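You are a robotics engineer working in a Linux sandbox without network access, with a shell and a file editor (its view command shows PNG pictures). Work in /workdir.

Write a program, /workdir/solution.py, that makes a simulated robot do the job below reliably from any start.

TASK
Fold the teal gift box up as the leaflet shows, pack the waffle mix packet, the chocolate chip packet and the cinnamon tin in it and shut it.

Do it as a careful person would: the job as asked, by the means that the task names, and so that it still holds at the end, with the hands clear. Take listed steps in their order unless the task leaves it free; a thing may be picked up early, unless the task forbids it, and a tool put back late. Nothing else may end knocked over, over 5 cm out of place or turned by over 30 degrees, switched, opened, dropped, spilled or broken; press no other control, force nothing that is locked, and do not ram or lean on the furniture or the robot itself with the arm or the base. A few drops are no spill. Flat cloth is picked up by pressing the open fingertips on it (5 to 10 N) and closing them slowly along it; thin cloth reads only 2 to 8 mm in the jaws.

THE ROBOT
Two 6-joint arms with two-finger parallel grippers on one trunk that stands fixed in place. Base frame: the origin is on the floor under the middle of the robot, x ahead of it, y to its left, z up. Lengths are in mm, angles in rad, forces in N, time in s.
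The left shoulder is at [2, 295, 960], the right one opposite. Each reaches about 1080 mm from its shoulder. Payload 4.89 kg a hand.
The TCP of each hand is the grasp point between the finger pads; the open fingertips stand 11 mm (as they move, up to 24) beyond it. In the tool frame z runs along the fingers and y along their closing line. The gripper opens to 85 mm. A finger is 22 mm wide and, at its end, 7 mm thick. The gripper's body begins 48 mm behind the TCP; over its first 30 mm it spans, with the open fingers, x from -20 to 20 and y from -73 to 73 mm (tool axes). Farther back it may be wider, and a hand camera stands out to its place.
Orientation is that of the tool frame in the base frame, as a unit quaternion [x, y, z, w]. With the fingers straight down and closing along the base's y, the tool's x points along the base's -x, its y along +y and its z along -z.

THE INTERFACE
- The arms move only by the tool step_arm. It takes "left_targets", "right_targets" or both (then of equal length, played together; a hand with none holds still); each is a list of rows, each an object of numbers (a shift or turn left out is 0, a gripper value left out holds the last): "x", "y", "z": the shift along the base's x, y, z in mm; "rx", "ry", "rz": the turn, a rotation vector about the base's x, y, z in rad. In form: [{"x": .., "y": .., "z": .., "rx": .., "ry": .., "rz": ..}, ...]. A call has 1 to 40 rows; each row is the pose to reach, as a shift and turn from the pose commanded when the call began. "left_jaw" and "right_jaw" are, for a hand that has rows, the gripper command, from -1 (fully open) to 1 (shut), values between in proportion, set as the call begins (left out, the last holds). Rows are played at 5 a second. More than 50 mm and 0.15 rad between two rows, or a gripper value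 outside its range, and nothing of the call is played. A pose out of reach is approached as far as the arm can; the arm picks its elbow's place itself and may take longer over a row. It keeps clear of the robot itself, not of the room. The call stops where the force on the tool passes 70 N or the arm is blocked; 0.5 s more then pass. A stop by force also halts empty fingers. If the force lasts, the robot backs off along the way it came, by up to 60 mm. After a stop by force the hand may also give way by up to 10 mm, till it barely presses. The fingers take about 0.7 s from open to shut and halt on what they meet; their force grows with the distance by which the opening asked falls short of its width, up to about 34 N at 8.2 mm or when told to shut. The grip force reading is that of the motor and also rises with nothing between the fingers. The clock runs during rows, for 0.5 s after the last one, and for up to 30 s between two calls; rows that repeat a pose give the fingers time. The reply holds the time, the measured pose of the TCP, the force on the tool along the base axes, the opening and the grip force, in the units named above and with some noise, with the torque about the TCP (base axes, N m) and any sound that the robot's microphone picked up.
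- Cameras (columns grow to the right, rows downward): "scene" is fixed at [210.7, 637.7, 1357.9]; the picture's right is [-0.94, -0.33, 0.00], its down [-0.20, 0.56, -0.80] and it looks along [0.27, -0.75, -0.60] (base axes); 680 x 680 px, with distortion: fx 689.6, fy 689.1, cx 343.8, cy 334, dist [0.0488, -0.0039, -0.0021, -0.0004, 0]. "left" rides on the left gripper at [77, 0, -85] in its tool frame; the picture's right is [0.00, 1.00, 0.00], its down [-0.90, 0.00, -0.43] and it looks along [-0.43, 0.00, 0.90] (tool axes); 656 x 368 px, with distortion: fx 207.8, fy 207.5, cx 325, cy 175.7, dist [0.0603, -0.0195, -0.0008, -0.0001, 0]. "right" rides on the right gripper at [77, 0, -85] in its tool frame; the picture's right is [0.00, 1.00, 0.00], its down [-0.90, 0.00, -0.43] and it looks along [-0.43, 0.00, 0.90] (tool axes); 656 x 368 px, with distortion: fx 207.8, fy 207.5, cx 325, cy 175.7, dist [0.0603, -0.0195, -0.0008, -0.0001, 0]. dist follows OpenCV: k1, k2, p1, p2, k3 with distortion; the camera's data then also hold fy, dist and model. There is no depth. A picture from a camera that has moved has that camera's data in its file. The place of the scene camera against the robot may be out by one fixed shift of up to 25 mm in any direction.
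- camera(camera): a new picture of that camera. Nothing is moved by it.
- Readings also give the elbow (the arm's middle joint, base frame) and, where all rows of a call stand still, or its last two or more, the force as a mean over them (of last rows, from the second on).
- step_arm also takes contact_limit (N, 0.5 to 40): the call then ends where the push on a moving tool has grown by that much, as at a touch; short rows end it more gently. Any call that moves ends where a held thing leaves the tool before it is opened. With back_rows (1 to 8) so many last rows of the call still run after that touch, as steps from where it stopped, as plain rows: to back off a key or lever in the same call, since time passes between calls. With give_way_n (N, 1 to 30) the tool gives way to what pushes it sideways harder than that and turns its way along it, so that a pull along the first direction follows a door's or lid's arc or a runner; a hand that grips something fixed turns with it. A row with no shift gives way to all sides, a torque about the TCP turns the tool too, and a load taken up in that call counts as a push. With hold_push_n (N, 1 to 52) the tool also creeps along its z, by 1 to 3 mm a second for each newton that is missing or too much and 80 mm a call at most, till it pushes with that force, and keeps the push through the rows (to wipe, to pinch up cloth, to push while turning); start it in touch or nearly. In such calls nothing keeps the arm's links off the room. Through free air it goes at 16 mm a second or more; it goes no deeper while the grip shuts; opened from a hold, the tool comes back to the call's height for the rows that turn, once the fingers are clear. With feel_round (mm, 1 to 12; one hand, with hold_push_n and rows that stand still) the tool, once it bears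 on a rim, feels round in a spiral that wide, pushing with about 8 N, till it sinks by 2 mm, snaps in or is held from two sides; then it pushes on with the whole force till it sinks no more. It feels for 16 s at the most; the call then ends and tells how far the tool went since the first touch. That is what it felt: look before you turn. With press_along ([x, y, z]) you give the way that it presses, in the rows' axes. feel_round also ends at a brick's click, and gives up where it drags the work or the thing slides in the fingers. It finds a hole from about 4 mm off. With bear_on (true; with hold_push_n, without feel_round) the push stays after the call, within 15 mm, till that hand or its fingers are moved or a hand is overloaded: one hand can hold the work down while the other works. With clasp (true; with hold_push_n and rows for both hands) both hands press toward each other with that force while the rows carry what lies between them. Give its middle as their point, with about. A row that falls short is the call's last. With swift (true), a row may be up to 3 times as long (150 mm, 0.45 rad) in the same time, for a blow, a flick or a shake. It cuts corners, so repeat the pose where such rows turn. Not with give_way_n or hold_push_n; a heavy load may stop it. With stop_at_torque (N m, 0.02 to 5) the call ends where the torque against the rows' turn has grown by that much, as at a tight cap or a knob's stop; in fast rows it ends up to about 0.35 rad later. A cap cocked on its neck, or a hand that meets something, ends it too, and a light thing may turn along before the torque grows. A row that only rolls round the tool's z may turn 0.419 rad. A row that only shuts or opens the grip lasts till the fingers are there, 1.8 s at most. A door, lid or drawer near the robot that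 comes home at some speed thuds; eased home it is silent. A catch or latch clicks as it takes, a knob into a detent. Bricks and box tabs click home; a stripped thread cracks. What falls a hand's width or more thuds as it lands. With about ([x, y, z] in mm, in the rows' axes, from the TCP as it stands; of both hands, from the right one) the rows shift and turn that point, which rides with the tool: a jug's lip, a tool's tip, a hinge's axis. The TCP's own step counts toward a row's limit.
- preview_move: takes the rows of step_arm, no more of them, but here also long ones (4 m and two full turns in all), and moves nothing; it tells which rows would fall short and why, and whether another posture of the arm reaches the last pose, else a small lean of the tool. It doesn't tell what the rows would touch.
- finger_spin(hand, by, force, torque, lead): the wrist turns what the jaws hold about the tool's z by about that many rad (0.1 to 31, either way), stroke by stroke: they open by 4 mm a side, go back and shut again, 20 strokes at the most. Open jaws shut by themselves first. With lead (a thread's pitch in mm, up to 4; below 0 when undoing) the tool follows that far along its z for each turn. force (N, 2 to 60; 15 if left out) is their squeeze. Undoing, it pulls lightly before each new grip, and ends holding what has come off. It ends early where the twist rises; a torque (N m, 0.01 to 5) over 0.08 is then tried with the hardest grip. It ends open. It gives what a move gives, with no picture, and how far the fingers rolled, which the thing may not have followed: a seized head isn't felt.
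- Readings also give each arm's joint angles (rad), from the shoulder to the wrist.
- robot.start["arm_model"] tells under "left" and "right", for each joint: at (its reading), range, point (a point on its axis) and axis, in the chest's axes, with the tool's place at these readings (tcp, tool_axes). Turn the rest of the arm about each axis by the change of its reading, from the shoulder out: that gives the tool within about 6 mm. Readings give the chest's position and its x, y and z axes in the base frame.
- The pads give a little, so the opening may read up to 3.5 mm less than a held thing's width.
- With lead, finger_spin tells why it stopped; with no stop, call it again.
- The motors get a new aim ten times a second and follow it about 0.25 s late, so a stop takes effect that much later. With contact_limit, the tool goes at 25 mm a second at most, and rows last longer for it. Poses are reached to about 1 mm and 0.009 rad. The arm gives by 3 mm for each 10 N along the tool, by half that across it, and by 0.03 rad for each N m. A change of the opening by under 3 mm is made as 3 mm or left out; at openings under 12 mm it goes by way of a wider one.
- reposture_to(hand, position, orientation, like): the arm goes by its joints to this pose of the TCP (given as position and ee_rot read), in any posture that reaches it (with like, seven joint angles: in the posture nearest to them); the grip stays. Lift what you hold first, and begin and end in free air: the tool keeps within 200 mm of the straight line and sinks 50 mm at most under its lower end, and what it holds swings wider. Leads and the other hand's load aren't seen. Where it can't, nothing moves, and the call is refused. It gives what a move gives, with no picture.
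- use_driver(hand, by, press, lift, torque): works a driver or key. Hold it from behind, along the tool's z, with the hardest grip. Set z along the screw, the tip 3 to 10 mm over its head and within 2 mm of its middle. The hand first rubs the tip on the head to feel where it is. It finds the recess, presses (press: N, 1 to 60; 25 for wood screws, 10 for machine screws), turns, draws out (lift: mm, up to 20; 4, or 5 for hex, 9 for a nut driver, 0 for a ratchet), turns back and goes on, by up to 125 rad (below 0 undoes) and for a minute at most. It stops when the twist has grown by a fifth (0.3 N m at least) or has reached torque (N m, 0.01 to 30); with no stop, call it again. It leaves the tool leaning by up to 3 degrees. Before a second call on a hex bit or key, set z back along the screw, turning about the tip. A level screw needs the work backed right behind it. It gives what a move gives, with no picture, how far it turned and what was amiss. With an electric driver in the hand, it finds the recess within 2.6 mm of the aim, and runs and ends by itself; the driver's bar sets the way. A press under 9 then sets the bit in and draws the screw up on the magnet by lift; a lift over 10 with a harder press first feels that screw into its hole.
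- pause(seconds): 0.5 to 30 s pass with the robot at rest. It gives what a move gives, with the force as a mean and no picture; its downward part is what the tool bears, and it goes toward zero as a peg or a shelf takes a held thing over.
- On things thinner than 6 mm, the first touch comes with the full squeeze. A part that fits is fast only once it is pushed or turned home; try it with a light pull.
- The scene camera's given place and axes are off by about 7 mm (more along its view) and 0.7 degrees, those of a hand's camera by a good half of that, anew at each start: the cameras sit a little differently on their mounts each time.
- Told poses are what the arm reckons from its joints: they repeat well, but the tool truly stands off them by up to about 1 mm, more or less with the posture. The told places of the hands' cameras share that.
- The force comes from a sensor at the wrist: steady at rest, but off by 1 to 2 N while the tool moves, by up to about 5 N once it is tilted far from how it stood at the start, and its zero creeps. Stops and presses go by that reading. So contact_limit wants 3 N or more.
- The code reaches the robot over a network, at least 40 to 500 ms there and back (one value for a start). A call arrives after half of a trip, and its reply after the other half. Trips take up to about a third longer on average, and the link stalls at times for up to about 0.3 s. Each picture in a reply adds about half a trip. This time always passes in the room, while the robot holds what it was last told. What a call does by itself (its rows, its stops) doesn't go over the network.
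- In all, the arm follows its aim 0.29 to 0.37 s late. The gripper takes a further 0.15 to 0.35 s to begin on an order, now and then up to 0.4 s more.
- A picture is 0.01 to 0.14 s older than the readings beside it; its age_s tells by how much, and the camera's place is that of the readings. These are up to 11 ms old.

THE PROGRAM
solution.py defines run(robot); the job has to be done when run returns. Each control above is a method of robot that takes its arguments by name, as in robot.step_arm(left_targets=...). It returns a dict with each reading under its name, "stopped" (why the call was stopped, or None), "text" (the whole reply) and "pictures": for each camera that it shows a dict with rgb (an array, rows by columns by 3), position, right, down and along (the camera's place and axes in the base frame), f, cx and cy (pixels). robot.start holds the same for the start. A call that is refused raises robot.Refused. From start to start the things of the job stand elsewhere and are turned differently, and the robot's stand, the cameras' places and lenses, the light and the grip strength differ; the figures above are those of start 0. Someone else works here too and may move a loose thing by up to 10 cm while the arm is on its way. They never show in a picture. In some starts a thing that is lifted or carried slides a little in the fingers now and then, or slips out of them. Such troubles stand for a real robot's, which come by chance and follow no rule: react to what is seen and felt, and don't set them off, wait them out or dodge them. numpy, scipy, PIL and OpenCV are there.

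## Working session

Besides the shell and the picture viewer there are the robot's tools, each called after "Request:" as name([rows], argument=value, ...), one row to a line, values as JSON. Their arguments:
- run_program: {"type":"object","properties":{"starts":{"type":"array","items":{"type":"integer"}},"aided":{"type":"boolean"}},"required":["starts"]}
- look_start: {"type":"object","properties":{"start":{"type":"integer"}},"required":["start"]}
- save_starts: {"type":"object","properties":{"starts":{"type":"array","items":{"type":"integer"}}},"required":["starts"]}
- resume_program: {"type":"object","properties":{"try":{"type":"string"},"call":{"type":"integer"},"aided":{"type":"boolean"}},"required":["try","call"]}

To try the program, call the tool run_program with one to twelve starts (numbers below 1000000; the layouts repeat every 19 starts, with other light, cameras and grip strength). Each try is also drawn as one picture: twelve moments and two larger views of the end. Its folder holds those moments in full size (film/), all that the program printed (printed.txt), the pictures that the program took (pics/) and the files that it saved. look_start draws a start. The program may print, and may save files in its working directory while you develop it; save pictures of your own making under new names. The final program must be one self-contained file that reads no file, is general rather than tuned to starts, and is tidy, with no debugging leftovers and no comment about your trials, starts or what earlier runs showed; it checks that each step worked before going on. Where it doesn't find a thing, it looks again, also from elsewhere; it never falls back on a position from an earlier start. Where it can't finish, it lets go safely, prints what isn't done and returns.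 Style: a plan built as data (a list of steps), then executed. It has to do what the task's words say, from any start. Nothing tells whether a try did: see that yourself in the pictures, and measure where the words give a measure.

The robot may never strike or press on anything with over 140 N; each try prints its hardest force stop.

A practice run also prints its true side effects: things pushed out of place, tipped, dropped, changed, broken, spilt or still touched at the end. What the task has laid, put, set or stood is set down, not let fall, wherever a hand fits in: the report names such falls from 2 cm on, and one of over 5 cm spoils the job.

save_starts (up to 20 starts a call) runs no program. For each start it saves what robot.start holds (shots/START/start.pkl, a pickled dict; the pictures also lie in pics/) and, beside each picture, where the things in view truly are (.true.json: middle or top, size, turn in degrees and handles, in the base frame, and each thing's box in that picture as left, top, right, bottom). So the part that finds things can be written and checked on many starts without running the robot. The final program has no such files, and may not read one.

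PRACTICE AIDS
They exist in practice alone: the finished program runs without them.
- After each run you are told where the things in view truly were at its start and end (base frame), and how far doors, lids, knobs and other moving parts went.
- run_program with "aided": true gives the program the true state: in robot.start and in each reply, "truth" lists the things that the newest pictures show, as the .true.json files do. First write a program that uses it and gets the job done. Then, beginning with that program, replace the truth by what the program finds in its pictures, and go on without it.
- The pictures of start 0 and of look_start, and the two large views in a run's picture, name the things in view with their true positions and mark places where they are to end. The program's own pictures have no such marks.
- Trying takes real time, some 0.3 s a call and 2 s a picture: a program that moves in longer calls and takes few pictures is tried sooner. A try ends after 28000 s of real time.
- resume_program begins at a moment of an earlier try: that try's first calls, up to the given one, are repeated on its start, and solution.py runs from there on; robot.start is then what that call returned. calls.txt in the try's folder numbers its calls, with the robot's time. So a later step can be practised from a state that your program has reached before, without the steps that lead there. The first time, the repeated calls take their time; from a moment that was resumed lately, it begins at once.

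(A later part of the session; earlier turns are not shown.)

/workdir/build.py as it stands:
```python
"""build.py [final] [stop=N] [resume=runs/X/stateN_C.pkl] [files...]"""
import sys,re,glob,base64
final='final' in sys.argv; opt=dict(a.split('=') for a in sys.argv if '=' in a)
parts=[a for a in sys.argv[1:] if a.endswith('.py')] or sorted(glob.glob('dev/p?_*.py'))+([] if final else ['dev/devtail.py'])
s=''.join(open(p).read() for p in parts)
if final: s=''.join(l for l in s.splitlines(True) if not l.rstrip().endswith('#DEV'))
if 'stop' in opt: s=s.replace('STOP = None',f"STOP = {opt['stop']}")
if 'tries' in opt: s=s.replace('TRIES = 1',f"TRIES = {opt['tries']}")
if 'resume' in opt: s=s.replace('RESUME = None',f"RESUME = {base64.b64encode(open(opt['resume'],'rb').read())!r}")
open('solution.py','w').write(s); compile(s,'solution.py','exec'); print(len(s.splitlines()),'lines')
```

```bash
cd /workdir && cp tmp/final_1642.py solution.py && cmp solution.py tmp/final_1642.py && echo restored && sed -n 55,215p dev/p2_scene.py
```

```text
restored

def find_blank(views, z):
    """Roughly where the flat blank lies, or None."""
    grid = Grid(*REACHED, 5)
    votes, seen = 0, 0
    for view in views:
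        shown = grid.shown(view, z)
        votes = votes + shown * (2 * tealness(view.colours(grid.points(z))) - 1)
        seen = seen + shown
    votes = (votes / np.maximum(seen, 1)).astype(np.float32)
    found = []
    for heading in range(-180, 180, 4):
        shape = stencil(5, 290).cover(blank_outlines(vec(0, 0), heading)).astype(np.float32)
        match = cv2.filter2D(votes, -1, shape / shape.sum(), borderType=cv2.BORDER_CONSTANT)
        found.append((*grid.peak(match), heading))
    score, place, heading = max(found, key=lambda entry: entry[0])
    return flat_box(*place, z, heading) if score > 0.55 else None


Item = namedtuple('Item', 'name length width height channels')
WAFFLE = Item('waffle mix packet', 80, 44, 18, (0.3, 0.7, -1))
CHOCOLATE = Item('chocolate chip packet', 70, 36, 17, (1, -1, 0))
TIN = Item('cinnamon tin', 40, 40, 17, (0, 0, -1))
ITEMS = (CHOCOLATE, WAFFLE, TIN)     # the most distinct one first
SURE = 0.36                          # the contrast from which a close view is trusted

# The tin when it stands on its edge: its bare side is the label, and the wood round it the rim.
STANDING_TIN = Item(TIN.name, 46, 26, 34, (1.5, 0, -1.5))

Sighting = namedtuple('Sighting', 'place heading score')


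def rim_probes(item):
    """Stretches of points on an item's rim, and of points on the white within it."""
    if item is TIN:
        angles = np.arange(0, 360, 7.5).reshape(8, 6)
        around = np.stack([cos(angles), sin(angles)], -1)
        return 23 * around, 16.5 * around
    share = np.linspace(0.05, 0.95, 10)

    def frame(a, b):
        stretches = [[(sign * a * s, side * b) for s in share]
                     for sign in (1, -1) for side in (1, -1)]
        return np.array(stretches + [[(sign * a, b * (2 * s - 1)) for s in share]
                                     for sign in (1, -1)])

    a, b = item.length / 2, item.width / 2
    return frame(a - 1.5, b - 1.2), frame(a - 8.5, b - 8)


def rim_signal(item, colours):
    """High on the item's rim and low on its label."""
    return np.log(colours + 6) @ np.array(item.channels, np.float32)


def weakest(contrasts):
    return np.sort(contrasts, axis=0)[:2].mean(axis=0)


def find_item(item, view, z, grid, allowed=True):
    """The best match for an item that rests at height z, at a cell of the grid."""
    top = z + item.height
    colours = view.colours(grid.points(top))
    signal = rim_signal(item, colours)
    allowed = (allowed & (grid.room(grid.shown(view, top)) > item.width / 2)
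               & (grid.room(tealness(cv2.blur(colours, (3, 3))) < 0.9) > item.width / 2 - 7))
    rims, labels = rim_probes(item)
    radius = int(item.length / 1.6 / grid.step) + 2
    best = Sighting(vec(0, 0), 0, -1)
    for heading in [0] if item is TIN else range(0, 180, 9):
        contrasts = []
        for rim, label in zip(rims, labels):
            kernel = np.zeros((2 * radius + 1,) * 2, np.float32)
            for points, weight in ((rim, 1), (label, -1)):
                cells = np.round(placed(points, vec(0, 0), heading) / grid.step).astype(int)
                np.add.at(kernel, tuple((cells + radius).T), weight / len(points))
            contrasts.append(cv2.filter2D(signal, -1, kernel))
        score, place = grid.peak(np.where(allowed, weakest(contrasts), -1))
        if score > best.score:
            best = Sighting(place, heading, score)
    return sharpen(item, view, top, best) if best.score > 0 else best


def sharpen(item, view, top, sighting):
    """Refines a sighting to a fraction of a millimetre."""
    probes = np.array(rim_probes(item))
    heights = np.full(probes.shape[:3], float(top))
    if item is TIN:     # its white side shows too, so the near rim is probed at its foot
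        heights[0] -= item.height * (probes[0] @ (view.place()[0][:2] - sighting.place) > 0)

    def contrasts(pose):
        points = np.column_stack([placed(probes.reshape(-1, 2), pose, pose[2]), heights.ravel()])
        signal = rim_signal(item, view.colours(points[None]))
        rim, label = signal.reshape(probes.shape[:3]).mean(axis=2)
        return rim - label if view.shows(points).mean() > 0.9 else np.full(len(rim), -1.0)

    moves = np.array(np.meshgrid(*[(0, -1, 1)] * 3)).reshape(3, -1).T * (1, 1, item is not TIN)
    pose = vec(*sighting.place, sighting.heading)
    for step in (1.5, 1.5, 1, 0.5):
        pose = max(pose + step * moves,
                   key=lambda trial: np.sqrt(np.maximum(contrasts(trial), 0)).sum())
    return Sighting(pose[:2], pose[2], float(weakest(contrasts(pose))))


def rectangle(u_low, u_high, v_low, v_high):
    return [(u_low, v_low), (u_high, v_low), (u_high, v_high), (u_low, v_high)]


def footprint(item, place, heading, margin=0):
    a, b = item.length / 2 + margin, item.width / 2 + margin
    if item is TIN:
        return placed([(a * cos(k), a * sin(k)) for k in range(0, 360, 30)], place, 0)
    return placed(rectangle(-a, a, -b, b), place, heading)


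def table_edge(layers, start):
    """Going down from row start, the row at which the wood ends all along it."""
    step = layers[:, :-4] - layers[:, 4:]
    change = np.abs(step[..., 0] - step[..., 2]) + 0.2 * np.abs(step[..., 1])
    strength = np.zeros(start)
    for row in range(start):
        known = change[:, row][np.isfinite(change[:, row])]
        if len(known) > 30:
            strength[row] = np.quantile(known, 0.25)
    row = np.flatnonzero(strength >= min(0.6 * strength.max(), 0.12))[-1]
    table_edge.log.append(vec(strength[max(row - 4, 0):row + 1].max(), strength.max(), strength[row + 3:].max(initial=0)) * 10)  #DEV
    return row + 1


table_edge.log = []  #DEV
class Table:
    """The table's near and right edge, and what stands on it besides the things of the job."""

    def __init__(self, views, box):
        self.grid = grid = Grid(*REACHED, 4)
        x, y = grid.xy[..., 0], grid.xy[..., 1]
        apart = grid.room(~grid.cover(blank_outlines(vec(box['x'], box['y']), box['heading'])))
        layers = np.array([np.log(cv2.blur(view.colours(grid.points(box['z'])), (2, 2)) + 6)
                           for view in views])
        layers[~np.array([grid.shown(view, box['z']) & (apart > 5) for view in views])] = np.nan

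        row, column = ((vec(box['x'], box['y']) - grid.low) / grid.step).astype(int)
        row = table_edge(layers[:, :, max(column - 35, 0):column + 110], row)
        column = table_edge(layers[:, row + 3:row + 95].swapaxes(1, 2), column)
        self.near, self.right = grid.xy[row, column]
        self.top = (x > self.near) & (y > self.right)

        bare = self.bare_wood(views, layers, self.top & (apart < 120))
        other = (~bare & (apart > 6) & self.top).astype(np.uint8)
        other = cv2.morphologyEx(other, cv2.MORPH_CLOSE, np.ones((2, 2)))
        cv2.fillPoly(other, cv2.findContours(other, cv2.RETR_EXTERNAL, cv2.CHAIN_APPROX_NONE)[0], 1)
        self.large = cv2.morphologyEx(other, cv2.MORPH_OPEN, np.ones((17, 17))) > 0
        self.clear = (bare | (apart < 8)) & self.top & ~self.large
        beside = self.large & (x < self.near + 340) & (y > box['y'])
        self.left = y[beside].min(initial=REACHED[1][1])

    @staticmethod
    def bare_wood(views, layers, around):
        """The cells that look like those around the blank, each in its brightest view."""
        tint = np.full(layers.shape[1:], -9.0)
        for view, layer in zip(views, layers):
```

```bash
cd /workdir && sed -n 80,360p dev/p4_setup.py
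```

```text
    job.table = Table(views, job.box)
    job.sightings = {}
    for item in ITEMS:
        job.sightings[item] = search_item(job, item, views)
    job.surveyed(views)  #DEV


def feel_height(job, hand, sightings):
    """Touches the blank where no item lies."""
    def room(spot):
        place = placed([spot], job.place(), job.box['heading'])[0]
        return min(place[0] - 230, *(np.linalg.norm(place - seen.place) for seen in sightings))

    spot = placed([max([(0, 0), (85, 0), (50, 50), (50, -50), (150, 0)], key=room)],
                  job.place(), job.box['heading'])[0]
    at = [hand.over(vec(*spot, job.box['z'] + height), attitude()) for height in (130, 40, 20, -20)]
    hand.move(*at[:3], gap=SHUT)
    hand.feel(at[3])
    height = hand.pose().place[2] - tip_depth(SHUT)
    hand.lift_to(130)
    return height


def unclaimed(job, item, grid):
    """The cells at which no other item is known to lie."""
    more_distinct = ITEMS[:[other.name for other in ITEMS].index(item.name)]
    return ~grid.cover(footprint(other, *seen[:2], 8) for other, seen in job.sightings.items()
                       if other in more_distinct)


def guess_item(job, item, views):
    """Where an item may be by each of some views, the likeliest place first."""
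    grid, table = Grid(*REACHED, 3), job.table
    open_top = table.grid.room(table.large) < 16
    open_top = cv2.resize((open_top & table.top).astype(np.uint8), grid.xy.shape[1::-1]) > 0
    allowed = open_top & unclaimed(job, item, grid)
    return sorted((find_item(item, view, job.box['z'], grid, allowed) for view in views),
                  key=lambda seen: -seen.score)


def look_for(job, item, view, place, radius, least=SURE):
    """The item's sighting near a place, or None."""
    grid = Grid(place - radius - 60, place + radius + 60, 2)
    near = np.linalg.norm(grid.xy - place, axis=-1) < radius
    seen = find_item(item, view, job.box['z'] + 1, grid, near & unclaimed(job, item, grid))
    job.saw(item, seen)  #DEV
    return seen if seen.score > least else None


def look_down_at(job, item, place, height):
    hand = job.hands[1 if place[1] > 0 else -1]
    stand_by(hand.other)
    height = max(height, job.free_height() + 110)
    x, y = np.clip(place[0], 380, 680), place[1] + 0.12 * height * hand.sign
    return look_for(job, item, view_from(hand, x, y, height), place, 130)


def search_item(job, item, views=()):
    """Finds an item in the given pictures or in new ones, and confirms a doubtful find."""
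    for height, shift in ((0, 0), (360, -50), (420, 70)):
        views = scan(job, height, shift) if height else views
        guesses = guess_item(job, item, views)
        for guess in guesses[:3]:
            job.saw(item, guess)  #DEV
            if guess.score > SURE + 0.08:
                return guess
            seen = guess.score > 0.1 and look_down_at(job, item, guess.place, 240)
            if seen:
                return seen
    raise Trouble(f'the {item.name} was not found')


def find_again(job, item):
    """Finds an item that has been moved, or has slipped out of the fingers."""
    place = job.sightings[item].place
    seen = look_down_at(job, item, place, 300)
    if not seen and job.latched and is_within_walls(job, place):
        stand_by(job.hands[RIGHT])
        seen = look_into_box(job.hands[LEFT], item, in_box(job, place)[1])
    try:
        return seen or search_item(job, item)
    except Trouble:
        if item is not TIN:
            raise
    return lay_tin_flat(job)


# ---------------------------------------------------------------- handling the items

GRASP_TILT = -18     # the wrist leans toward the camera's side, and so away from the open lid
CARRY = 34           # how high an item is carried over the table
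SQUEEZE = 4          # how far the opening asked lies under an item's width


def grasp_pose(hand, item, place, roll, lift=0):
    """The pose in which a hand holds an item whose underside is lift above the table."""
    return hand.over(vec(*place, hand.job.box['z'] + 7 + lift),
                     turn(Z, roll) @ attitude(GRASP_TILT), tips(item.width))


def rolls_for(hand, item, heading):
    """The rolls at which a hand's jaws close across an item."""
    if item is TIN:
        return range(-135, 46, 15)
    return [roll for roll in wrap(heading * hand.sign, 180) + vec(-180, 0) if -145 < roll < 55]


def crowding(job, hand, item, pose):
    """How far the open gripper would cut into the room that other things need."""
    balls = hand.balls(pose, item.width + 20)
    rotations, shifts = panel_frames(job.box)
    card = np.einsum('nij,nj->ni', rotations[EDGE_OWNER], EDGE_PLACE) + shifts[EDGE_OWNER]
    things = [card[card[:, 2] > job.box['z'] + 6]]
    cells = job.table.grid.points(job.box['z'] + 8)
    things.append(cells[job.table.large | job.table.grid.cover(
        footprint(other, *seen[:2]) for other, seen in job.sightings.items()
        if other.name != item.name)])
    things = np.vstack(things)
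    things = things[np.linalg.norm(things[:, :2] - pose.place[:2], axis=1) < 200]
    gaps = np.linalg.norm(things[:, None] - balls[:, :3], axis=-1) - balls[:, 3]
    return max(0, 6 - gaps.min(initial=6))


def choose_grasp(job, item, seen, also=None):
    """The hand and roll for taking an item, or None; also is a place that it must reach too."""
    places = [seen.place] + ([also[0]] if also else [])
    leftward = np.mean([place[1] for place in places]) - job.box['y']
    options = []
    for hand in job.hands.values():
        for roll in rolls_for(hand, item, seen.heading):
            cost = (10 * crowding(job, hand, item, grasp_pose(hand, item, seen.place, roll))
                    - hand.sign * leftward / 20 + abs(roll + 30) / 20)
            options.append((cost, hand, roll))
    for _, hand, roll in sorted(options, key=lambda option: option[0]):
        stand_by(hand.other, *places)
        pose = grasp_pose(hand, item, seen.place, roll)
        poses = [drawn_back(pose, 110), pose]
        if also:
            parked = grasp_pose(hand, item, also[0], -also[1])
            poses += [parked, drawn_back(parked, 110)]
        if hand.reaches(*poses):
            return hand, roll
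    return None


def hover(hand, pose):
    """Brings the open hand to a place from which it sees what it will grip in a pose."""
    above, height = drawn_back(pose, 105), hand.job.free_height()
    if np.linalg.norm(above.place - hand.aim.place) > 30:
        hand.lift_to(height)
        hand.move(shifted(above, Z * (height - 105)))
    hand.move(above, above, gap=OPEN)


def pick(job, item, also=None):
    """Looks at an item from close by and grips it. Returns the hand."""
    for _ in range(5):
        aim = job.sightings[item]
        grasp = choose_grasp(job, item, aim, also)
        require(grasp, f'the {item.name} is out of reach')
        hand, roll = grasp
        hover(hand, grasp_pose(hand, item, aim.place, roll))
        seen = look_for(job, item, hand.view(), aim.place, 110) or find_again(job, item)
        job.sightings[item] = seen
        turned = 0 if item is TIN else wrap(seen.heading - aim.heading, 180) * hand.sign
        if np.linalg.norm(seen.place - aim.place) < 12 and abs(turned) < 10:
            break
    else:
        raise Trouble(f'the {item.name} does not stay in one place')
    pose = grasp_pose(hand, item, seen.place, roll + turned)
    hover(hand, pose)
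    hand.move(drawn_back(pose, 70), drawn_back(pose, 30), step=20, gap=item.width + 20)
    require(not hand.move(pose, step=4, contact_limit=5), f'a finger met the {item.name}')
    hand.stay(2, gap=item.width - SQUEEZE)
    job.note('gripped', item.name, hand.name, round(roll), hand.gap(), hand.reading('gripper_force'))  #DEV
    hand.holding = item
    return hand


def carry(hand, *poses, step=30, **options):
    """Moves a held item. Where it is stays unsure, with a score of 0, till it is seen again."""
    job, item = hand.job, hand.holding
    try:
        touched = hand.move(*poses, step=step, **options)
    finally:
        job.sightings[item] = Sighting(hand.pose().place[:2], job.sightings[item].heading, 0)
        job.note('carried', hand.gap(), hand.reading('gripper_force'))  #DEV
        if hand.gap() < item.width - SQUEEZE + 1.5:
            hand.holding = None
    require(hand.holding, f'the {item.name} is not in the fingers')
    return touched


def set_down(hand, slack):
    """Lowers a held item till it rests on something, and opens the fingers by slack."""
    item = hand.holding
    hand.move(hand.by(0, 0, 3 - hand.where(tips(item.width))[2]), step=2, contact_limit=3)
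    hand.job.note('down', hand.where(tips(item.width)), hand.force(), bool(hand.job.reply['stopped']))  #DEV
    hand.stay(2, gap=item.width + slack)
    hand.holding = None


def lettering(job, place, facing):
    """How unevenly shaded that face of the standing tin is which looks in a direction."""
    hand = job.hands[LEFT if facing[1] > 0 else RIGHT]
    x, y = place + 170 * facing[:2]
    stand_by(hand.other, (x, y))
    view = view_from(hand, np.clip(x, 330, 760), y, job.free_height() + 110)
    across, up = np.mgrid[-10:11, -10:11][..., None]
    middle = vec(*place, job.box['z'] + TIN.width / 2) + TIN.height / 2 * facing
    shades = np.log(view.colours(middle + across * np.cross(facing, Z) + up * Z)[..., 1] + 12)
    job.note('lettering', facing, 100 * np.abs(shades - cv2.blur(shades, (9, 9))).mean(), 100 * shades.std())  #DEV
    return np.abs(shades - cv2.blur(shades, (9, 9))).mean()


def lay_tin_flat(job):
    """Tips the tin over from its edge with an open finger, so that its label is up."""
    seen = search_item(job, STANDING_TIN)
    seen = look_down_at(job, STANDING_TIN, seen.place, 240) or seen
    axis = turn(Z, seen.heading) @ Y
    label = max(axis, -axis, key=lambda facing: lettering(job, seen.place, facing))[:2]
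    landing = seen.place - 30 * label
    grasp = choose_grasp(job, STANDING_TIN, Sighting(landing, *seen[1:]))
    require(grasp and np.all(landing > vec(job.table.near, job.table.right) + 20),
            'there is no room to lay the tin flat')
    hand, roll = grasp
    start, end = (hand.over(vec(*seen.place - shift * label, job.box['z'] + 32),
                            turn(Z, roll) @ attitude(GRASP_TILT), tips(OPEN)) for shift in (20, 54))
    hover(hand, start)
    hand.move(start, end, step=4, contact_limit=4)
    hand.lift_to(job.free_height())
    return look_down_at(job, TIN, landing, 300) or search_item(job, TIN)


def in_the_way(job):
    needed = job.table.needed(job.box)
    return [item for item, seen in job.sightings.items()
            if (needed & job.table.grid.cover([footprint(item, *seen[:2], 5)])).any()]


def clear_space(job):
    """Puts aside the items that lie where the box will be worked on."""
    for _ in range(2 * len(ITEMS)):
        if not in_the_way(job):
            return
        item = max(in_the_way(job), key=lambda item: item.length)
        for place, heading in job.table.parking(item, job.sightings, job.table.needed(job.box)):
            if choose_grasp(job, item, job.sightings[item], (place, heading)):
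                break
        else:
            raise Trouble(f'there is no place for the {item.name}')
        hand = pick(job, item, (place, heading))
        carry(hand, hand.by(0, 0, CARRY))
        carry(hand, *(grasp_pose(hand, item, place, -heading, lift) for lift in (CARRY, 9)))
        set_down(hand, 16)
        above = drawn_back(hand.aim, 105)
        hand.move(drawn_back(hand.aim, 30), above, above)
        job.sightings[item] = look_for(job, item, hand.view(), place, 60) or find_again(job, item)


# ---------------------------------------------------------------- laying the blank ready

def look_at_blank(job, hand):
    """Measures the flat blank anew."""
    stand_by(hand.other)
    x, y = placed([(60, 0)], job.place(), job.box['heading'])[0]
    views = [view_from(hand, x, y + 10 * hand.sign, 330, -90, 14)]
    for _ in range(2):
        box = find_blank(views, job.box['z'])
        fit = box and fit_box(views, box, dict(x=20, y=20, heading=5), (14, 8, 4, 3))
        if fit and fit.share > 0.8 and fit.matched > 150:
            job.box = fit.box
            job.fitted('blank', fit)  #DEV
            return views[0]
        views = scan(job, 330)
    raise Trouble('the flat box was not found again')


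def blank_ready(job, slack=1):
    x, y, heading = vec(*job.place() - job.table.stations()[0], wrap(job.box['heading'])) / slack
    return -9 < x < 6 and abs(y) < 10 and abs(heading) < 4
```

```bash
cd /workdir && cat dev/p6_pack.py dev/p7_plan.py
```

```text
# ---------------------------------------------------------------- packing

# The v at which each item is set down in the box, and that to which it is then pushed: the
# gripper is too wide to set things down at the sides.
BERTHS = {WAFFLE: (25, 51), CHOCOLATE: (-28, -55), TIN: (-4, -4)}


def in_box(job, places):
    """Places of the base frame in the box's u and v."""
    return (places - job.place()) @ turn(Z, job.box['heading'])[:2, :2]


def is_within_walls(job, place):
    return bool(np.all(np.abs(in_box(job, place)) < (HALF_U, HALF_V)))


def is_packed(job, item):
    return job.sightings[item].score > 0 and is_within_walls(job, job.sightings[item].place)


def berth(hand, item):
    """An item's berth in a hand's own frame; the sides swap if the first item lies on the right."""
    job = hand.job
    swapped = is_packed(job, WAFFLE) and in_box(job, job.sightings[WAFFLE].place)[1] < 0
    return hand.sign * (-1 if swapped else 1) * vec(*BERTHS[item])


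def holding_at(hand, item, u, v, lift, roll=0):
    """The pose for a held item at a place of the hand's own frame, its underside lifted so far."""
    return hand.at((u, v, 7 + lift), turn(Z, roll) @ attitude(GRASP_TILT), tips(item.width))


def push_aside(hand, item, v, goal, askew=0):
    """Pushes an item across the floor of the box with both fingers, which sets it square."""
    way = np.sign(goal)
    breadth = footprint(item, vec(0, 0), askew)[:, 1].max()
    start, end = v - way * (breadth + 17), goal - way * (item.width / 2 + 11)
    if item is TIN or way * (goal - v) < 5 or abs(start) > 68:
        return

    def fingers(v, z):
        return hand.at((2, v, z), attitude(-4, 0, -90), tips(26))

    if hand.where()[2] > 150:
        hand.move(fingers(start, hand.job.free_height()))
    hand.move(*(fingers(start, z) for z in (90, 50, 26)), gap=26)
    require(not hand.move(fingers(start, 12), step=4, contact_limit=4),
            f'a finger met the {item.name}')
    hand.move(fingers(end, 12), step=5)
    hand.move(hand.by(0, -3 * way, 0), hand.by(0, -3 * way, 90))


def look_into_box(hand, item, v):
    """The sighting of an item on the floor of the box near some v of the own frame, or None."""
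    job = hand.job
    place = placed([(0, v * hand.sign)], job.place(), job.box['heading'])[0]
    hand.move(hand.by(-10, 0, max(job.free_height() - hand.where()[2], 0)))
    for u, height in ((-5, 345), (-25, 300), (10, 380)):
        pose = hand.at((u, max(v, 30), height), UPRIGHT, CAMERA)
        hand.move(pose, pose, gap=OPEN)
        seen = look_for(job, item, hand.view(), place, 45, 0.6 * SURE)
        if seen:
            return seen
    return None


def put_in(hand, item):
    """Carries a held item low round the box, over a side wall and down to the floor."""
    carry(hand, hand.by(0, 0, CARRY))
    u, v, _ = hand.where(tips(item.width))
    wide = max(v, 210)
    carry(hand, hand.by(0, wide - v, 0), holding_at(hand, item, u, wide, CARRY, -45),
          holding_at(hand, item, 0, 210, CARRY, -45), holding_at(hand, item, 0, 190, CARRY))
    look(hand.job)
    v = berth(hand, item)[0]
    if FAIL: carry(hand, holding_at(hand, item, 0, 145, CARRY), holding_at(hand, item, 0, 140, 68), holding_at(hand, item, 0, FAIL[-1][0], 68), holding_at(hand, item, 0, FAIL[-1][0], 68, FAIL.pop()[1])); hand.grip(item.width + 8); hand.grip(item.width - SQUEEZE); carry(hand, hand.aim)  #DEV
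    carry(hand, holding_at(hand, item, 0, 145, CARRY), holding_at(hand, item, 0, 140, 68),
          holding_at(hand, item, 0, v, 68))
    require(not carry(hand, holding_at(hand, item, 0, v, 24), step=5, contact_limit=4),
            f'the {item.name} met the rim of the box')
    carry(hand, holding_at(hand, item, 0, v, 8), step=3, contact_limit=4)
    set_down(hand, 3)
    hand.move(hand.by(0, 0, 20), hand.by(0, 0, 90))


def pack(job, item):
    """Puts an item in the box, unless it has slipped in, and moves it to its berth."""
    withdraw_both(job)
    if not job.sightings[item].score:
        job.sightings[item] = find_again(job, item)
    if is_packed(job, item):
        withdraw_both(job)
        hand, seen = job.hands[LEFT], job.sightings[item]
        v, goal = in_box(job, seen.place)[1], berth(hand, item)[1]
        push_aside(hand, item, v, goal, seen.heading - job.box['heading'])
    else:
        hand = pick(job, item)
        put_in(hand, item)
        v, goal = berth(hand, item)
        push_aside(hand, item, v, goal)
    job.sightings[item] = look_into_box(hand, item, goal) or find_again(job, item)
    job.note('packed', item.name, in_box(job, job.sightings[item].place), job.sightings[item].score)  #DEV


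# ---------------------------------------------------------------- the lid

def lid_crease(job):
    return on_lid(job.box['back wall'], 0, 0)


def hold_lid(hand):
    """Grips the upright tuck flap and lid from above, and bears down on them."""
    job = hand.job
    if hand.holding == 'lid':
        return
    look_unheld(job, 'lid', 'tuck flap')
    top = on_lid(job.box['back wall'], job.box['lid'], 130)[0]
    u, _, z = lid_crease(job)
    hand.move(hand.at((top, 45, 255), UPRIGHT), hand.at((top, 45, 162), UPRIGHT), gap=OPEN)
    hand.grip(13)
    hand.move(hand.at((u, 45, z + 97), UPRIGHT))
    hand.feel(hand.at((u, 45, z + 82), UPRIGHT))
    pinch(hand, 'lid')
    hand.stay(4, hold_push_n=15, bear_on=True)
    job.box['lid'] = 91 - job.box['back wall']


def sweep_wing(hand, angles, clearance):
    """The poses in which a shut finger lies against a wing at some angles."""
    poses = []
    for angle in angles:
        along, behind = turn(Z, angle) @ Y, turn(Z, angle) @ X
        axes = turn(Z, np.interp(angle, (0, 170), (-25, 35))) @ attitude(0, 50)
        reach = np.abs(behind @ axes) @ (11, 7, 0) + CARD / 2 + clearance
        point = lid_crease(hand.job) + vec(0, WING_V, 70) + 33 * along + reach * behind
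        poses.append(hand.at(point, axes))
    return poses


def fold_wing(job, side):
    """Overfolds a wing of the lid so far that it comes to rest about square."""
    hand, name = job.hands[side], f'{SIDES[side]} lid wing'
    hold_lid(hand.other)
    outward, first, farthest = hand.frame()[:, 1], min(job.box[name] - 8, 60), 169
    start, = sweep_wing(hand, [first], 12)
    end, = sweep_wing(hand, [78], 6)
    hand.move(shifted(start, 60 * outward + 60 * Z), shifted(start, 45 * outward), start, gap=SHUT)
    hand.move(*sweep_wing(hand, [*np.linspace(first, farthest, 18), *[farthest] * 15], 0))
    hand.move(*sweep_wing(hand, np.linspace(farthest, 78, 9), 0), shifted(end, 35 * outward),
              shifted(end, 70 * outward + 20 * Z))
    job.box[name] = 90
    look(job, name)


def hold_rim(hand):
    """Holds the box down with two fingertips on the top of a side wall."""
    if hand.holding != 'rim':
        withdraw(hand)
        poses = [hand.at((-12, v, z), attitude(0, 20, -90), tips(56))
                 for v, z in ((130, 120), (96, 70), (96, 50))]
        hand.move(*poses[:2], gap=56)
        hand.feel(poses[2])
        hand.bear_down(18)
        hand.holding = 'rim'


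def fold_tuck(job, side):
    """Twists the tuck flap over, while leaning the lid back against the twist."""
    hand = job.hands[side]
    hold_lid(hand)
    hold_rim(hand.other)
    wall = job.box['back wall']

    def fingers(lid, tuck, along=8):
        return hand.at(on_lid(wall, lid, LID) + along * rise(wall + lid + tuck) + 45 * Y,
                       attitude(90 - wall - lid - tuck, 0, -90))

    upright = 90 - wall
    hand.grip(13)
    hand.move(fingers(upright, 0))
    pinch(hand, 'lid')
    hand.move(*(fingers(*angles) for angles in np.linspace((upright, 0), (-28, 112), 16)))
    hand.move(*(fingers(*angles) for angles in np.linspace((-28, 112), (-12, 58), 8)))
    hand.grip(35)
    hand.move(fingers(-12, 58, 75))
    hand.holding = None
    job.box.update({'lid': -3, 'tuck flap': 54})
    look(job, 'lid', 'tuck flap')


def shut_lid(job, side):
    """Brings the lid down with one finger, while the other steers the tuck flap inside."""
    hand, wall, span = job.hands[side], job.box['back wall'], 60
    hold_rim(hand.other)

    def finger(lid, along, pitch, toward):
        axes = attitude(pitch, 0, -90)
        offset, normal = pad(axes, toward, span), rise(wall + lid - 90)
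        thickness = max(0, -7 * np.sign(offset[1]) * axes[:, 1] @ normal)
        return hand.at(on_lid(wall, lid, along, 1 + thickness) + 30 * Y, axes, offset)

    def astride(lid, tuck, on_tuck):
        on_top = np.sqrt(span ** 2 - (on_tuck * sin(tuck)) ** 2) - on_tuck * cos(tuck)
        rear = on_lid(wall, lid, LID - on_top, 1)
        front = (on_lid(wall, lid, LID) + on_tuck * rise(wall + lid + tuck)
                 + rise(wall + lid + tuck - 90))
        pitch = np.degrees(np.arctan2(front[2] - rear[2], rear[0] - front[0]))
        return hand.at((rear + front) / 2 + 30 * Y, attitude(pitch, 0, -90), tips(span))

    if job.box['lid'] < 70:
        first = min(job.box['lid'] - 22, 20)
        start = finger(first, 88, 35, -X)
        hand.move(hand.at((20, 30, 270), UPRIGHT), shifted(start, 110 * Z), start, gap=span)
        swing = [finger(lid, 88, 35, -X) for lid in np.linspace(first, 54, 14)]
        require(not hand.move(*swing, contact_limit=5), 'a wing caught on the rim')
        hand.move(finger(54, 88, 37, X), step=15)
        hand.move(astride(54, 50, 45))
        stages = [(54, 50, 45), (54, 109, 32), (70, 109, 32), (76, 105, 24), (83, 98, 12)]
        for start, end in zip(stages, stages[1:]):
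            hand.move(*(astride(*stage) for stage in np.linspace(start, end, 9)[1:]))
            job.peek(str(end), hand)  #DEV
    else:
        hand.move(finger(30, 90, 0, X), finger(65, 90, 0, X), gap=span)
    hand.move(finger(85, 90, 0, X), step=8)
    job.peek('slid', hand)  #DEV
    hand.move(finger(98, 90, 0, X), step=1.5, contact_limit=10)
    job.note('pressed', hand.where(pad(UPRIGHT, X, span)), hand.force())  #DEV
    height = hand.where(pad(UPRIGHT, X, span))[2]
    hand.move(hand.by(0, 0, 90))
    job.box.update({'lid': 180 - wall, 'tuck flap': 90})
    require(height < WALL + 4, 'something keeps the lid from going down')
    look(job, 'lid')


def is_shut(job):
    return job.box['back wall'] + job.box['lid'] > 178


def step_back(job):
    """Takes both hands off the box, and presses the lid home again if it has risen."""
    look_unheld(job, 'lid')
    if not is_shut(job):
        shut_lid(job, LEFT)
        look_unheld(job, 'lid')


# ---------------------------------------------------------------- the plan

# A step's creases are those that it may leave at any angle if it breaks off.
Step = namedtuple('Step', 'name action arguments done creases', defaults=[()])


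def fold_step(name, action, arguments, crease, least, *others):
    """A step that is done when a crease stays at more than the least angle."""
    return Step(name, action, arguments, lambda job: job.box[crease] > least, (crease, *others))


def wall_step(side):
    outer = f'{SIDES[side]} outer wall'
    return Step(f'fold and lock the {SIDES[side]} wall', fold_side_wall, (side,),
                lambda job: side in job.latched and job.box[outer] > 82, (outer, 'lid'))


def pack_step(item):
    return Step(f'pack the {item.name}', pack, (item,), lambda job: is_packed(job, item))


PLAN = [
    Step('find the box and the items', survey, (), lambda job: len(job.sightings) == len(ITEMS)),
    Step('clear the work space', clear_space, (), lambda job: not in_the_way(job)),
    Step('lay the flat box ready', slide_blank, (), blank_ready),
    fold_step('raise the front wall', raise_front_wall, (), 'front wall', 68),
    fold_step('raise the back wall', raise_back_wall, (), 'back wall', 64, 'lid', 'tuck flap'),
    Step('bring the box between the hands', centre_box, (), is_centred),
    *(fold_step(f'fold the {SIDES[side]} {end} ear in', fold_ear, (side, end),
                f'{SIDES[side]} {end} ear', 70)
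      for side in (LEFT, RIGHT) for end in ('back', 'front')),
    *map(wall_step, (RIGHT, LEFT)),
    *map(pack_step, (WAFFLE, CHOCOLATE, TIN)),
    *(fold_step(f'fold the {SIDES[side]} wing', fold_wing, (side,),
                f'{SIDES[side]} lid wing', 72, 'lid') for side in (LEFT, RIGHT)),
    fold_step('fold the tuck flap', fold_tuck, (LEFT,), 'tuck flap', 40, 'lid'),
    Step('shut the lid', shut_lid, (LEFT,), is_shut, ('lid', 'tuck flap')),
    Step('take the hands away', step_back, (), is_shut, ('lid',)),
]


def let_go(job):
    """Puts down what is held, and takes both hands off the box, the holding one last."""
    for hand in sorted(job.hands.values(), key=lambda hand: hand.holding is not None):
        if hand.holding in ITEMS:
            set_down(hand, 8)
        elif hand.holding in PINCHED or not hand.holding and 3 < hand.gap() < 45:
            hand.grip(48)
        hand.holding = None
        if hand.where()[2] < job.free_height():
            hand.move(drawn_back(hand.aim, 50))
            hand.lift_to(job.free_height())


def get_ready(job, step, after_trouble):
    """Takes stock after a failed attempt, and fetches back a box that has strayed."""
    if after_trouble:
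        let_go(job)
        if step.creases or job.box['front wall'] > 14:
            look(job, *step.creases)
    if job.box['back wall'] > 64 and job.box['lid'] < 30 and not is_centred(job, 4):
        centre_box(job)


def run(robot):
    job = Job(robot)
    for number, step in enumerate(PLAN):
        if job.skips(number): continue  #DEV
        for attempt in range(4):
            try:
                if attempt and job.gives_up(attempt): return  #DEV
                get_ready(job, step, attempt > 0)
                job.begins(number, step)  #DEV
                if not (attempt and step.done(job)):
                    step.action(job, *step.arguments)
                require(step.done(job), 'the check afterwards failed')
                break
            except (Trouble, robot.Refused) as trouble:
                print(f'{step.name}: {trouble}')
                job.note('TROUBLE', trouble, job.where_from())  #DEV
        else:
            with suppress(Trouble, robot.Refused):
                let_go(job)
            print('Not done: ' + '; '.join(step.name for step in PLAN[number:]))
            return
    job.begins(len(PLAN), None)  #DEV
```

```bash
cd /workdir && python3 build.py >/dev/null && python3 tmp/state1011.py; cp tmp/final_1642.py solution.py; cat dev/tv.py | head -30; sed -n 20,79p dev/p4_setup.py
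```

```text
['004_left.json', '006_left.json', '008_left.json', '012_right.json', '015_right.json', '017_right.json', '021_left.json', '023_left.json', '027_right.json', '030_right.json', '042_left.json']
0.9970942299709423 449.14239272284743 67.77145166144084 {'left': array([ 2.9,  0.1,  0.5, -0. , -0.7,  0.2]), 'right': array([ 2.1,  1.8, 10.1,  0.2, -0.3,  0.2])}
{'clicks': 2} 304.0 -264.0 364.0
400_right (0.4933425784111023, array([ 495., -201.])) [-0.9  0.1]
412_right (0.5825397968292236, array([ 494., -200.])) [-0.1  0.7]
403_left (0.61029452085495, array([ 494., -200.])) [-0.6  0.1]
415_right (0.5174644589424133, array([ 494., -201.])) [-0.5  0.1]
432_right (0.6753175258636475, array([ 470., -233.])) [-0.2  0.7]
434_right (0.47214919328689575, array([ 496., -200.])) [-0.6  0.1]
400_right Sighting(place=array([ 496.5, -200.5]), heading=np.float64(44.5), score=0.2068944275379181) elsewhere 0.05
412_right Sighting(place=array([ 494.5, -200.5]), heading=np.float64(22.5), score=0.24950355291366577) elsewhere 0.07
403_left Sighting(place=array([ 496. , -198.5]), heading=np.float64(58.5), score=0.3191373944282532) elsewhere 0.12
415_right Sighting(place=array([ 495. , -200.5]), heading=np.float64(33.5), score=0.1957671046257019) elsewhere 0.07
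434_right Sighting(place=array([ 494.5, -297.5]), heading=np.float64(97.5), score=0.3564189672470093) elsewhere 0.14
410_right Sighting(place=array([0., 0.]), heading=0, score=-1) elsewhere 0.13
405_left Sighting(place=array([ 494. , -207.5]), heading=np.float64(85.5), score=0.4270264506340027) elsewhere 0.11
"""offline helpers"""
import pickle,sys,json,glob,time
exec(''.join(open(f'dev/{n}.py').read() for n in('p0_geom','p1_vision','p2_scene') if glob.glob(f'dev/{n}.py')))
STS=(19,20,22,25,28,29,31,32,33,35,36,37)
CAM=np.array([[0,1,0],[-.9,0,-.43],[-.43,0,.9]]); CAM=unit(CAM)
def ownballs(p,gap=85):
    Aa=np.array([p[k] for k in('right','down','along')]); R=Aa.T@CAM; t=np.array(p['position'])-R@vec(77,0,-85)
    b=gripper_balls(gap); return np.column_stack([b[:,:3]@R.T+t,b[:,3]])
def load38(st):
    d=pickle.load(open(f'runs/038_start{st}/data.pkl','rb')); M={'L':np.zeros(6),'R':np.zeros(6)}
    V={n:View(p,M['L' if n[0]=='L' or n=='waf' else 'R'],ownballs(p)) for n,p in d['pics'].items() if n!='S'}
    return V,M,d['truth']
def truebox(T):
    b=T['teal gift box']; P=np.array([T[n]['pivot'] for n in('tuck flap','front wall') if n in T])
    return flat_box(b['centre'][0],b['centre'][1],740.,b['yaw']+90)
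def overlay(view,box,s=2,reach=3):
    im=cv2.resize(view.rgb[...,::-1],None,fx=s,fy=s,interpolation=cv2.INTER_CUBIC).clip(0,255).astype(np.uint8)
    g=view.place()[0]+300*view.ray_grid(8)
    for q in view.pixels(g[~view.shows(g)]): cv2.circle(im,tuple(int(c) for c in (q+.5)*s),1,(255,0,255),-1)
    R,t=panel_frames(box); P=np.einsum('nij,nj->ni',R[EDGE_OWNER],EDGE_PLACE)+t[EDGE_OWNER]
    for q in view.pixels(P): cv2.circle(im,tuple(int(c) for c in (q+.5)*s),0,(255,255,255),-1)
    ch,pl,w,planes,_=find_edges(view,box,reach); eye,ax=view.place()
    P=np.einsum('nij,nj->ni',R[EDGE_OWNER[ch]],pl)+t[EDGE_OWNER[ch]]; m=np.einsum('ni,ni->n',(P-eye)@ax.T,planes)
    for q,k,e in zip(view.pixels(P),w,m): cv2.circle(im,tuple(int(c) for c in (q+.5)*s),1,(0,0,255) if abs(e)>1.2 else (0,255,0) if k==1 else (0,255,255),-1)
    return im
def drawtable(t,b,seen,moved,need):
    g=t.grid; im=np.zeros(t.top.shape+(3,),np.uint8); im[t.top]=(60,60,60); im[t.clear]=(120,170,200); im[need&t.clear]=(90,120,140); im[t.large]=(230,230,230)
    im=np.ascontiguousarray(cv2.resize(im,None,fx=1.4,fy=1.4,interpolation=0))
    def pl(o,c): cv2.polylines(im,[np.round((np.asarray(o)-g.low)[:,::-1]/g.step*1.4).astype(np.int32)],True,c)
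    for o in blank_outlines(vec(b['x'],b['y']),b['heading']): pl(o,(120,120,0))
    def place(self):
        return vec(self.box['x'], self.box['y'])

    def free_height(self):
        """The height above the table from which the fingertips are clear of the box."""
        return 130 if self.box['back wall'] < 10 else 250


def stand_by(hand, *places):
    """Takes a hand out of the way of the other one, which is to work at some places."""
    job = hand.job
    aside = max([400] + [hand.sign * place[1] + 300 for place in places])
    rest = hand.over(vec(480, aside * hand.sign, job.box['z'] + 260), attitude(0, 0, -90))
    short = hand.sign * (rest.place[1] - hand.aim.place[1])
    if short > 20 or hand.aim.place[2] < rest.place[2] - 60:
        hand.lift_to(job.free_height())
        hand.move(rest)


def view_from(hand, x, y, height, roll=-90, tilt=0):
    """A picture with the camera at a place in the base frame, this high above the table."""
    axes = turn(Z, roll) @ attitude(tilt)
    pose = hand.over(vec(x, y, hand.job.box['z'] + height), axes, CAMERA)
    hand.lift_to(hand.job.free_height())
    hand.move(pose, pose, gap=OPEN)
    return hand.view()


def scan(job, height, shift=0):
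    """Pictures of the whole work area."""
    views = []
    for hand in job.hands.values():
        stand_by(hand.other)
        views += [view_from(hand, 480 + shift, hand.sign * (y + shift), height)
                  for y in (60, 230, 400)]
    return views


def survey(job):
    """Finds the blank, the table and the items, and calibrates the cameras on the blank."""
    views = scan(job, 300)
    box = find_blank(views, job.box['z'])
    if box is None:
        views += scan(job, 420, 40)
        box = find_blank(views, job.box['z'])
    require(box, 'the flat box was not found')
    x, y = placed([(50, 0)], vec(box['x'], box['y']), box['heading'])[0]
    for hand in job.hands.values():
        stand_by(hand.other)
        views += [view_from(hand, x - 30, y, 280, 0, 12),
                  view_from(hand, x, y - 30 * hand.sign, 280, 90, 12)]
    mounts = [hand.mount for hand in job.hands.values()]
    fit = fit_box(views, box, dict(x=20, y=20, z=20, heading=5), (14, 10, 6, 4, 3), mounts)
    require(fit.share > 0.75, 'the pictures of the flat box do not agree')
    job.box = fit.box
    job.table = Table(views, job.box)
    guesses = [guess_item(job, item, views)[0] for item in ITEMS]

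    job.box['z'] = feel_height(job, hand, guesses) - CARD
    job.box = fit_box(views, job.box, dict(x=20, y=20, heading=5), (8, 4, 3), mounts).box
```

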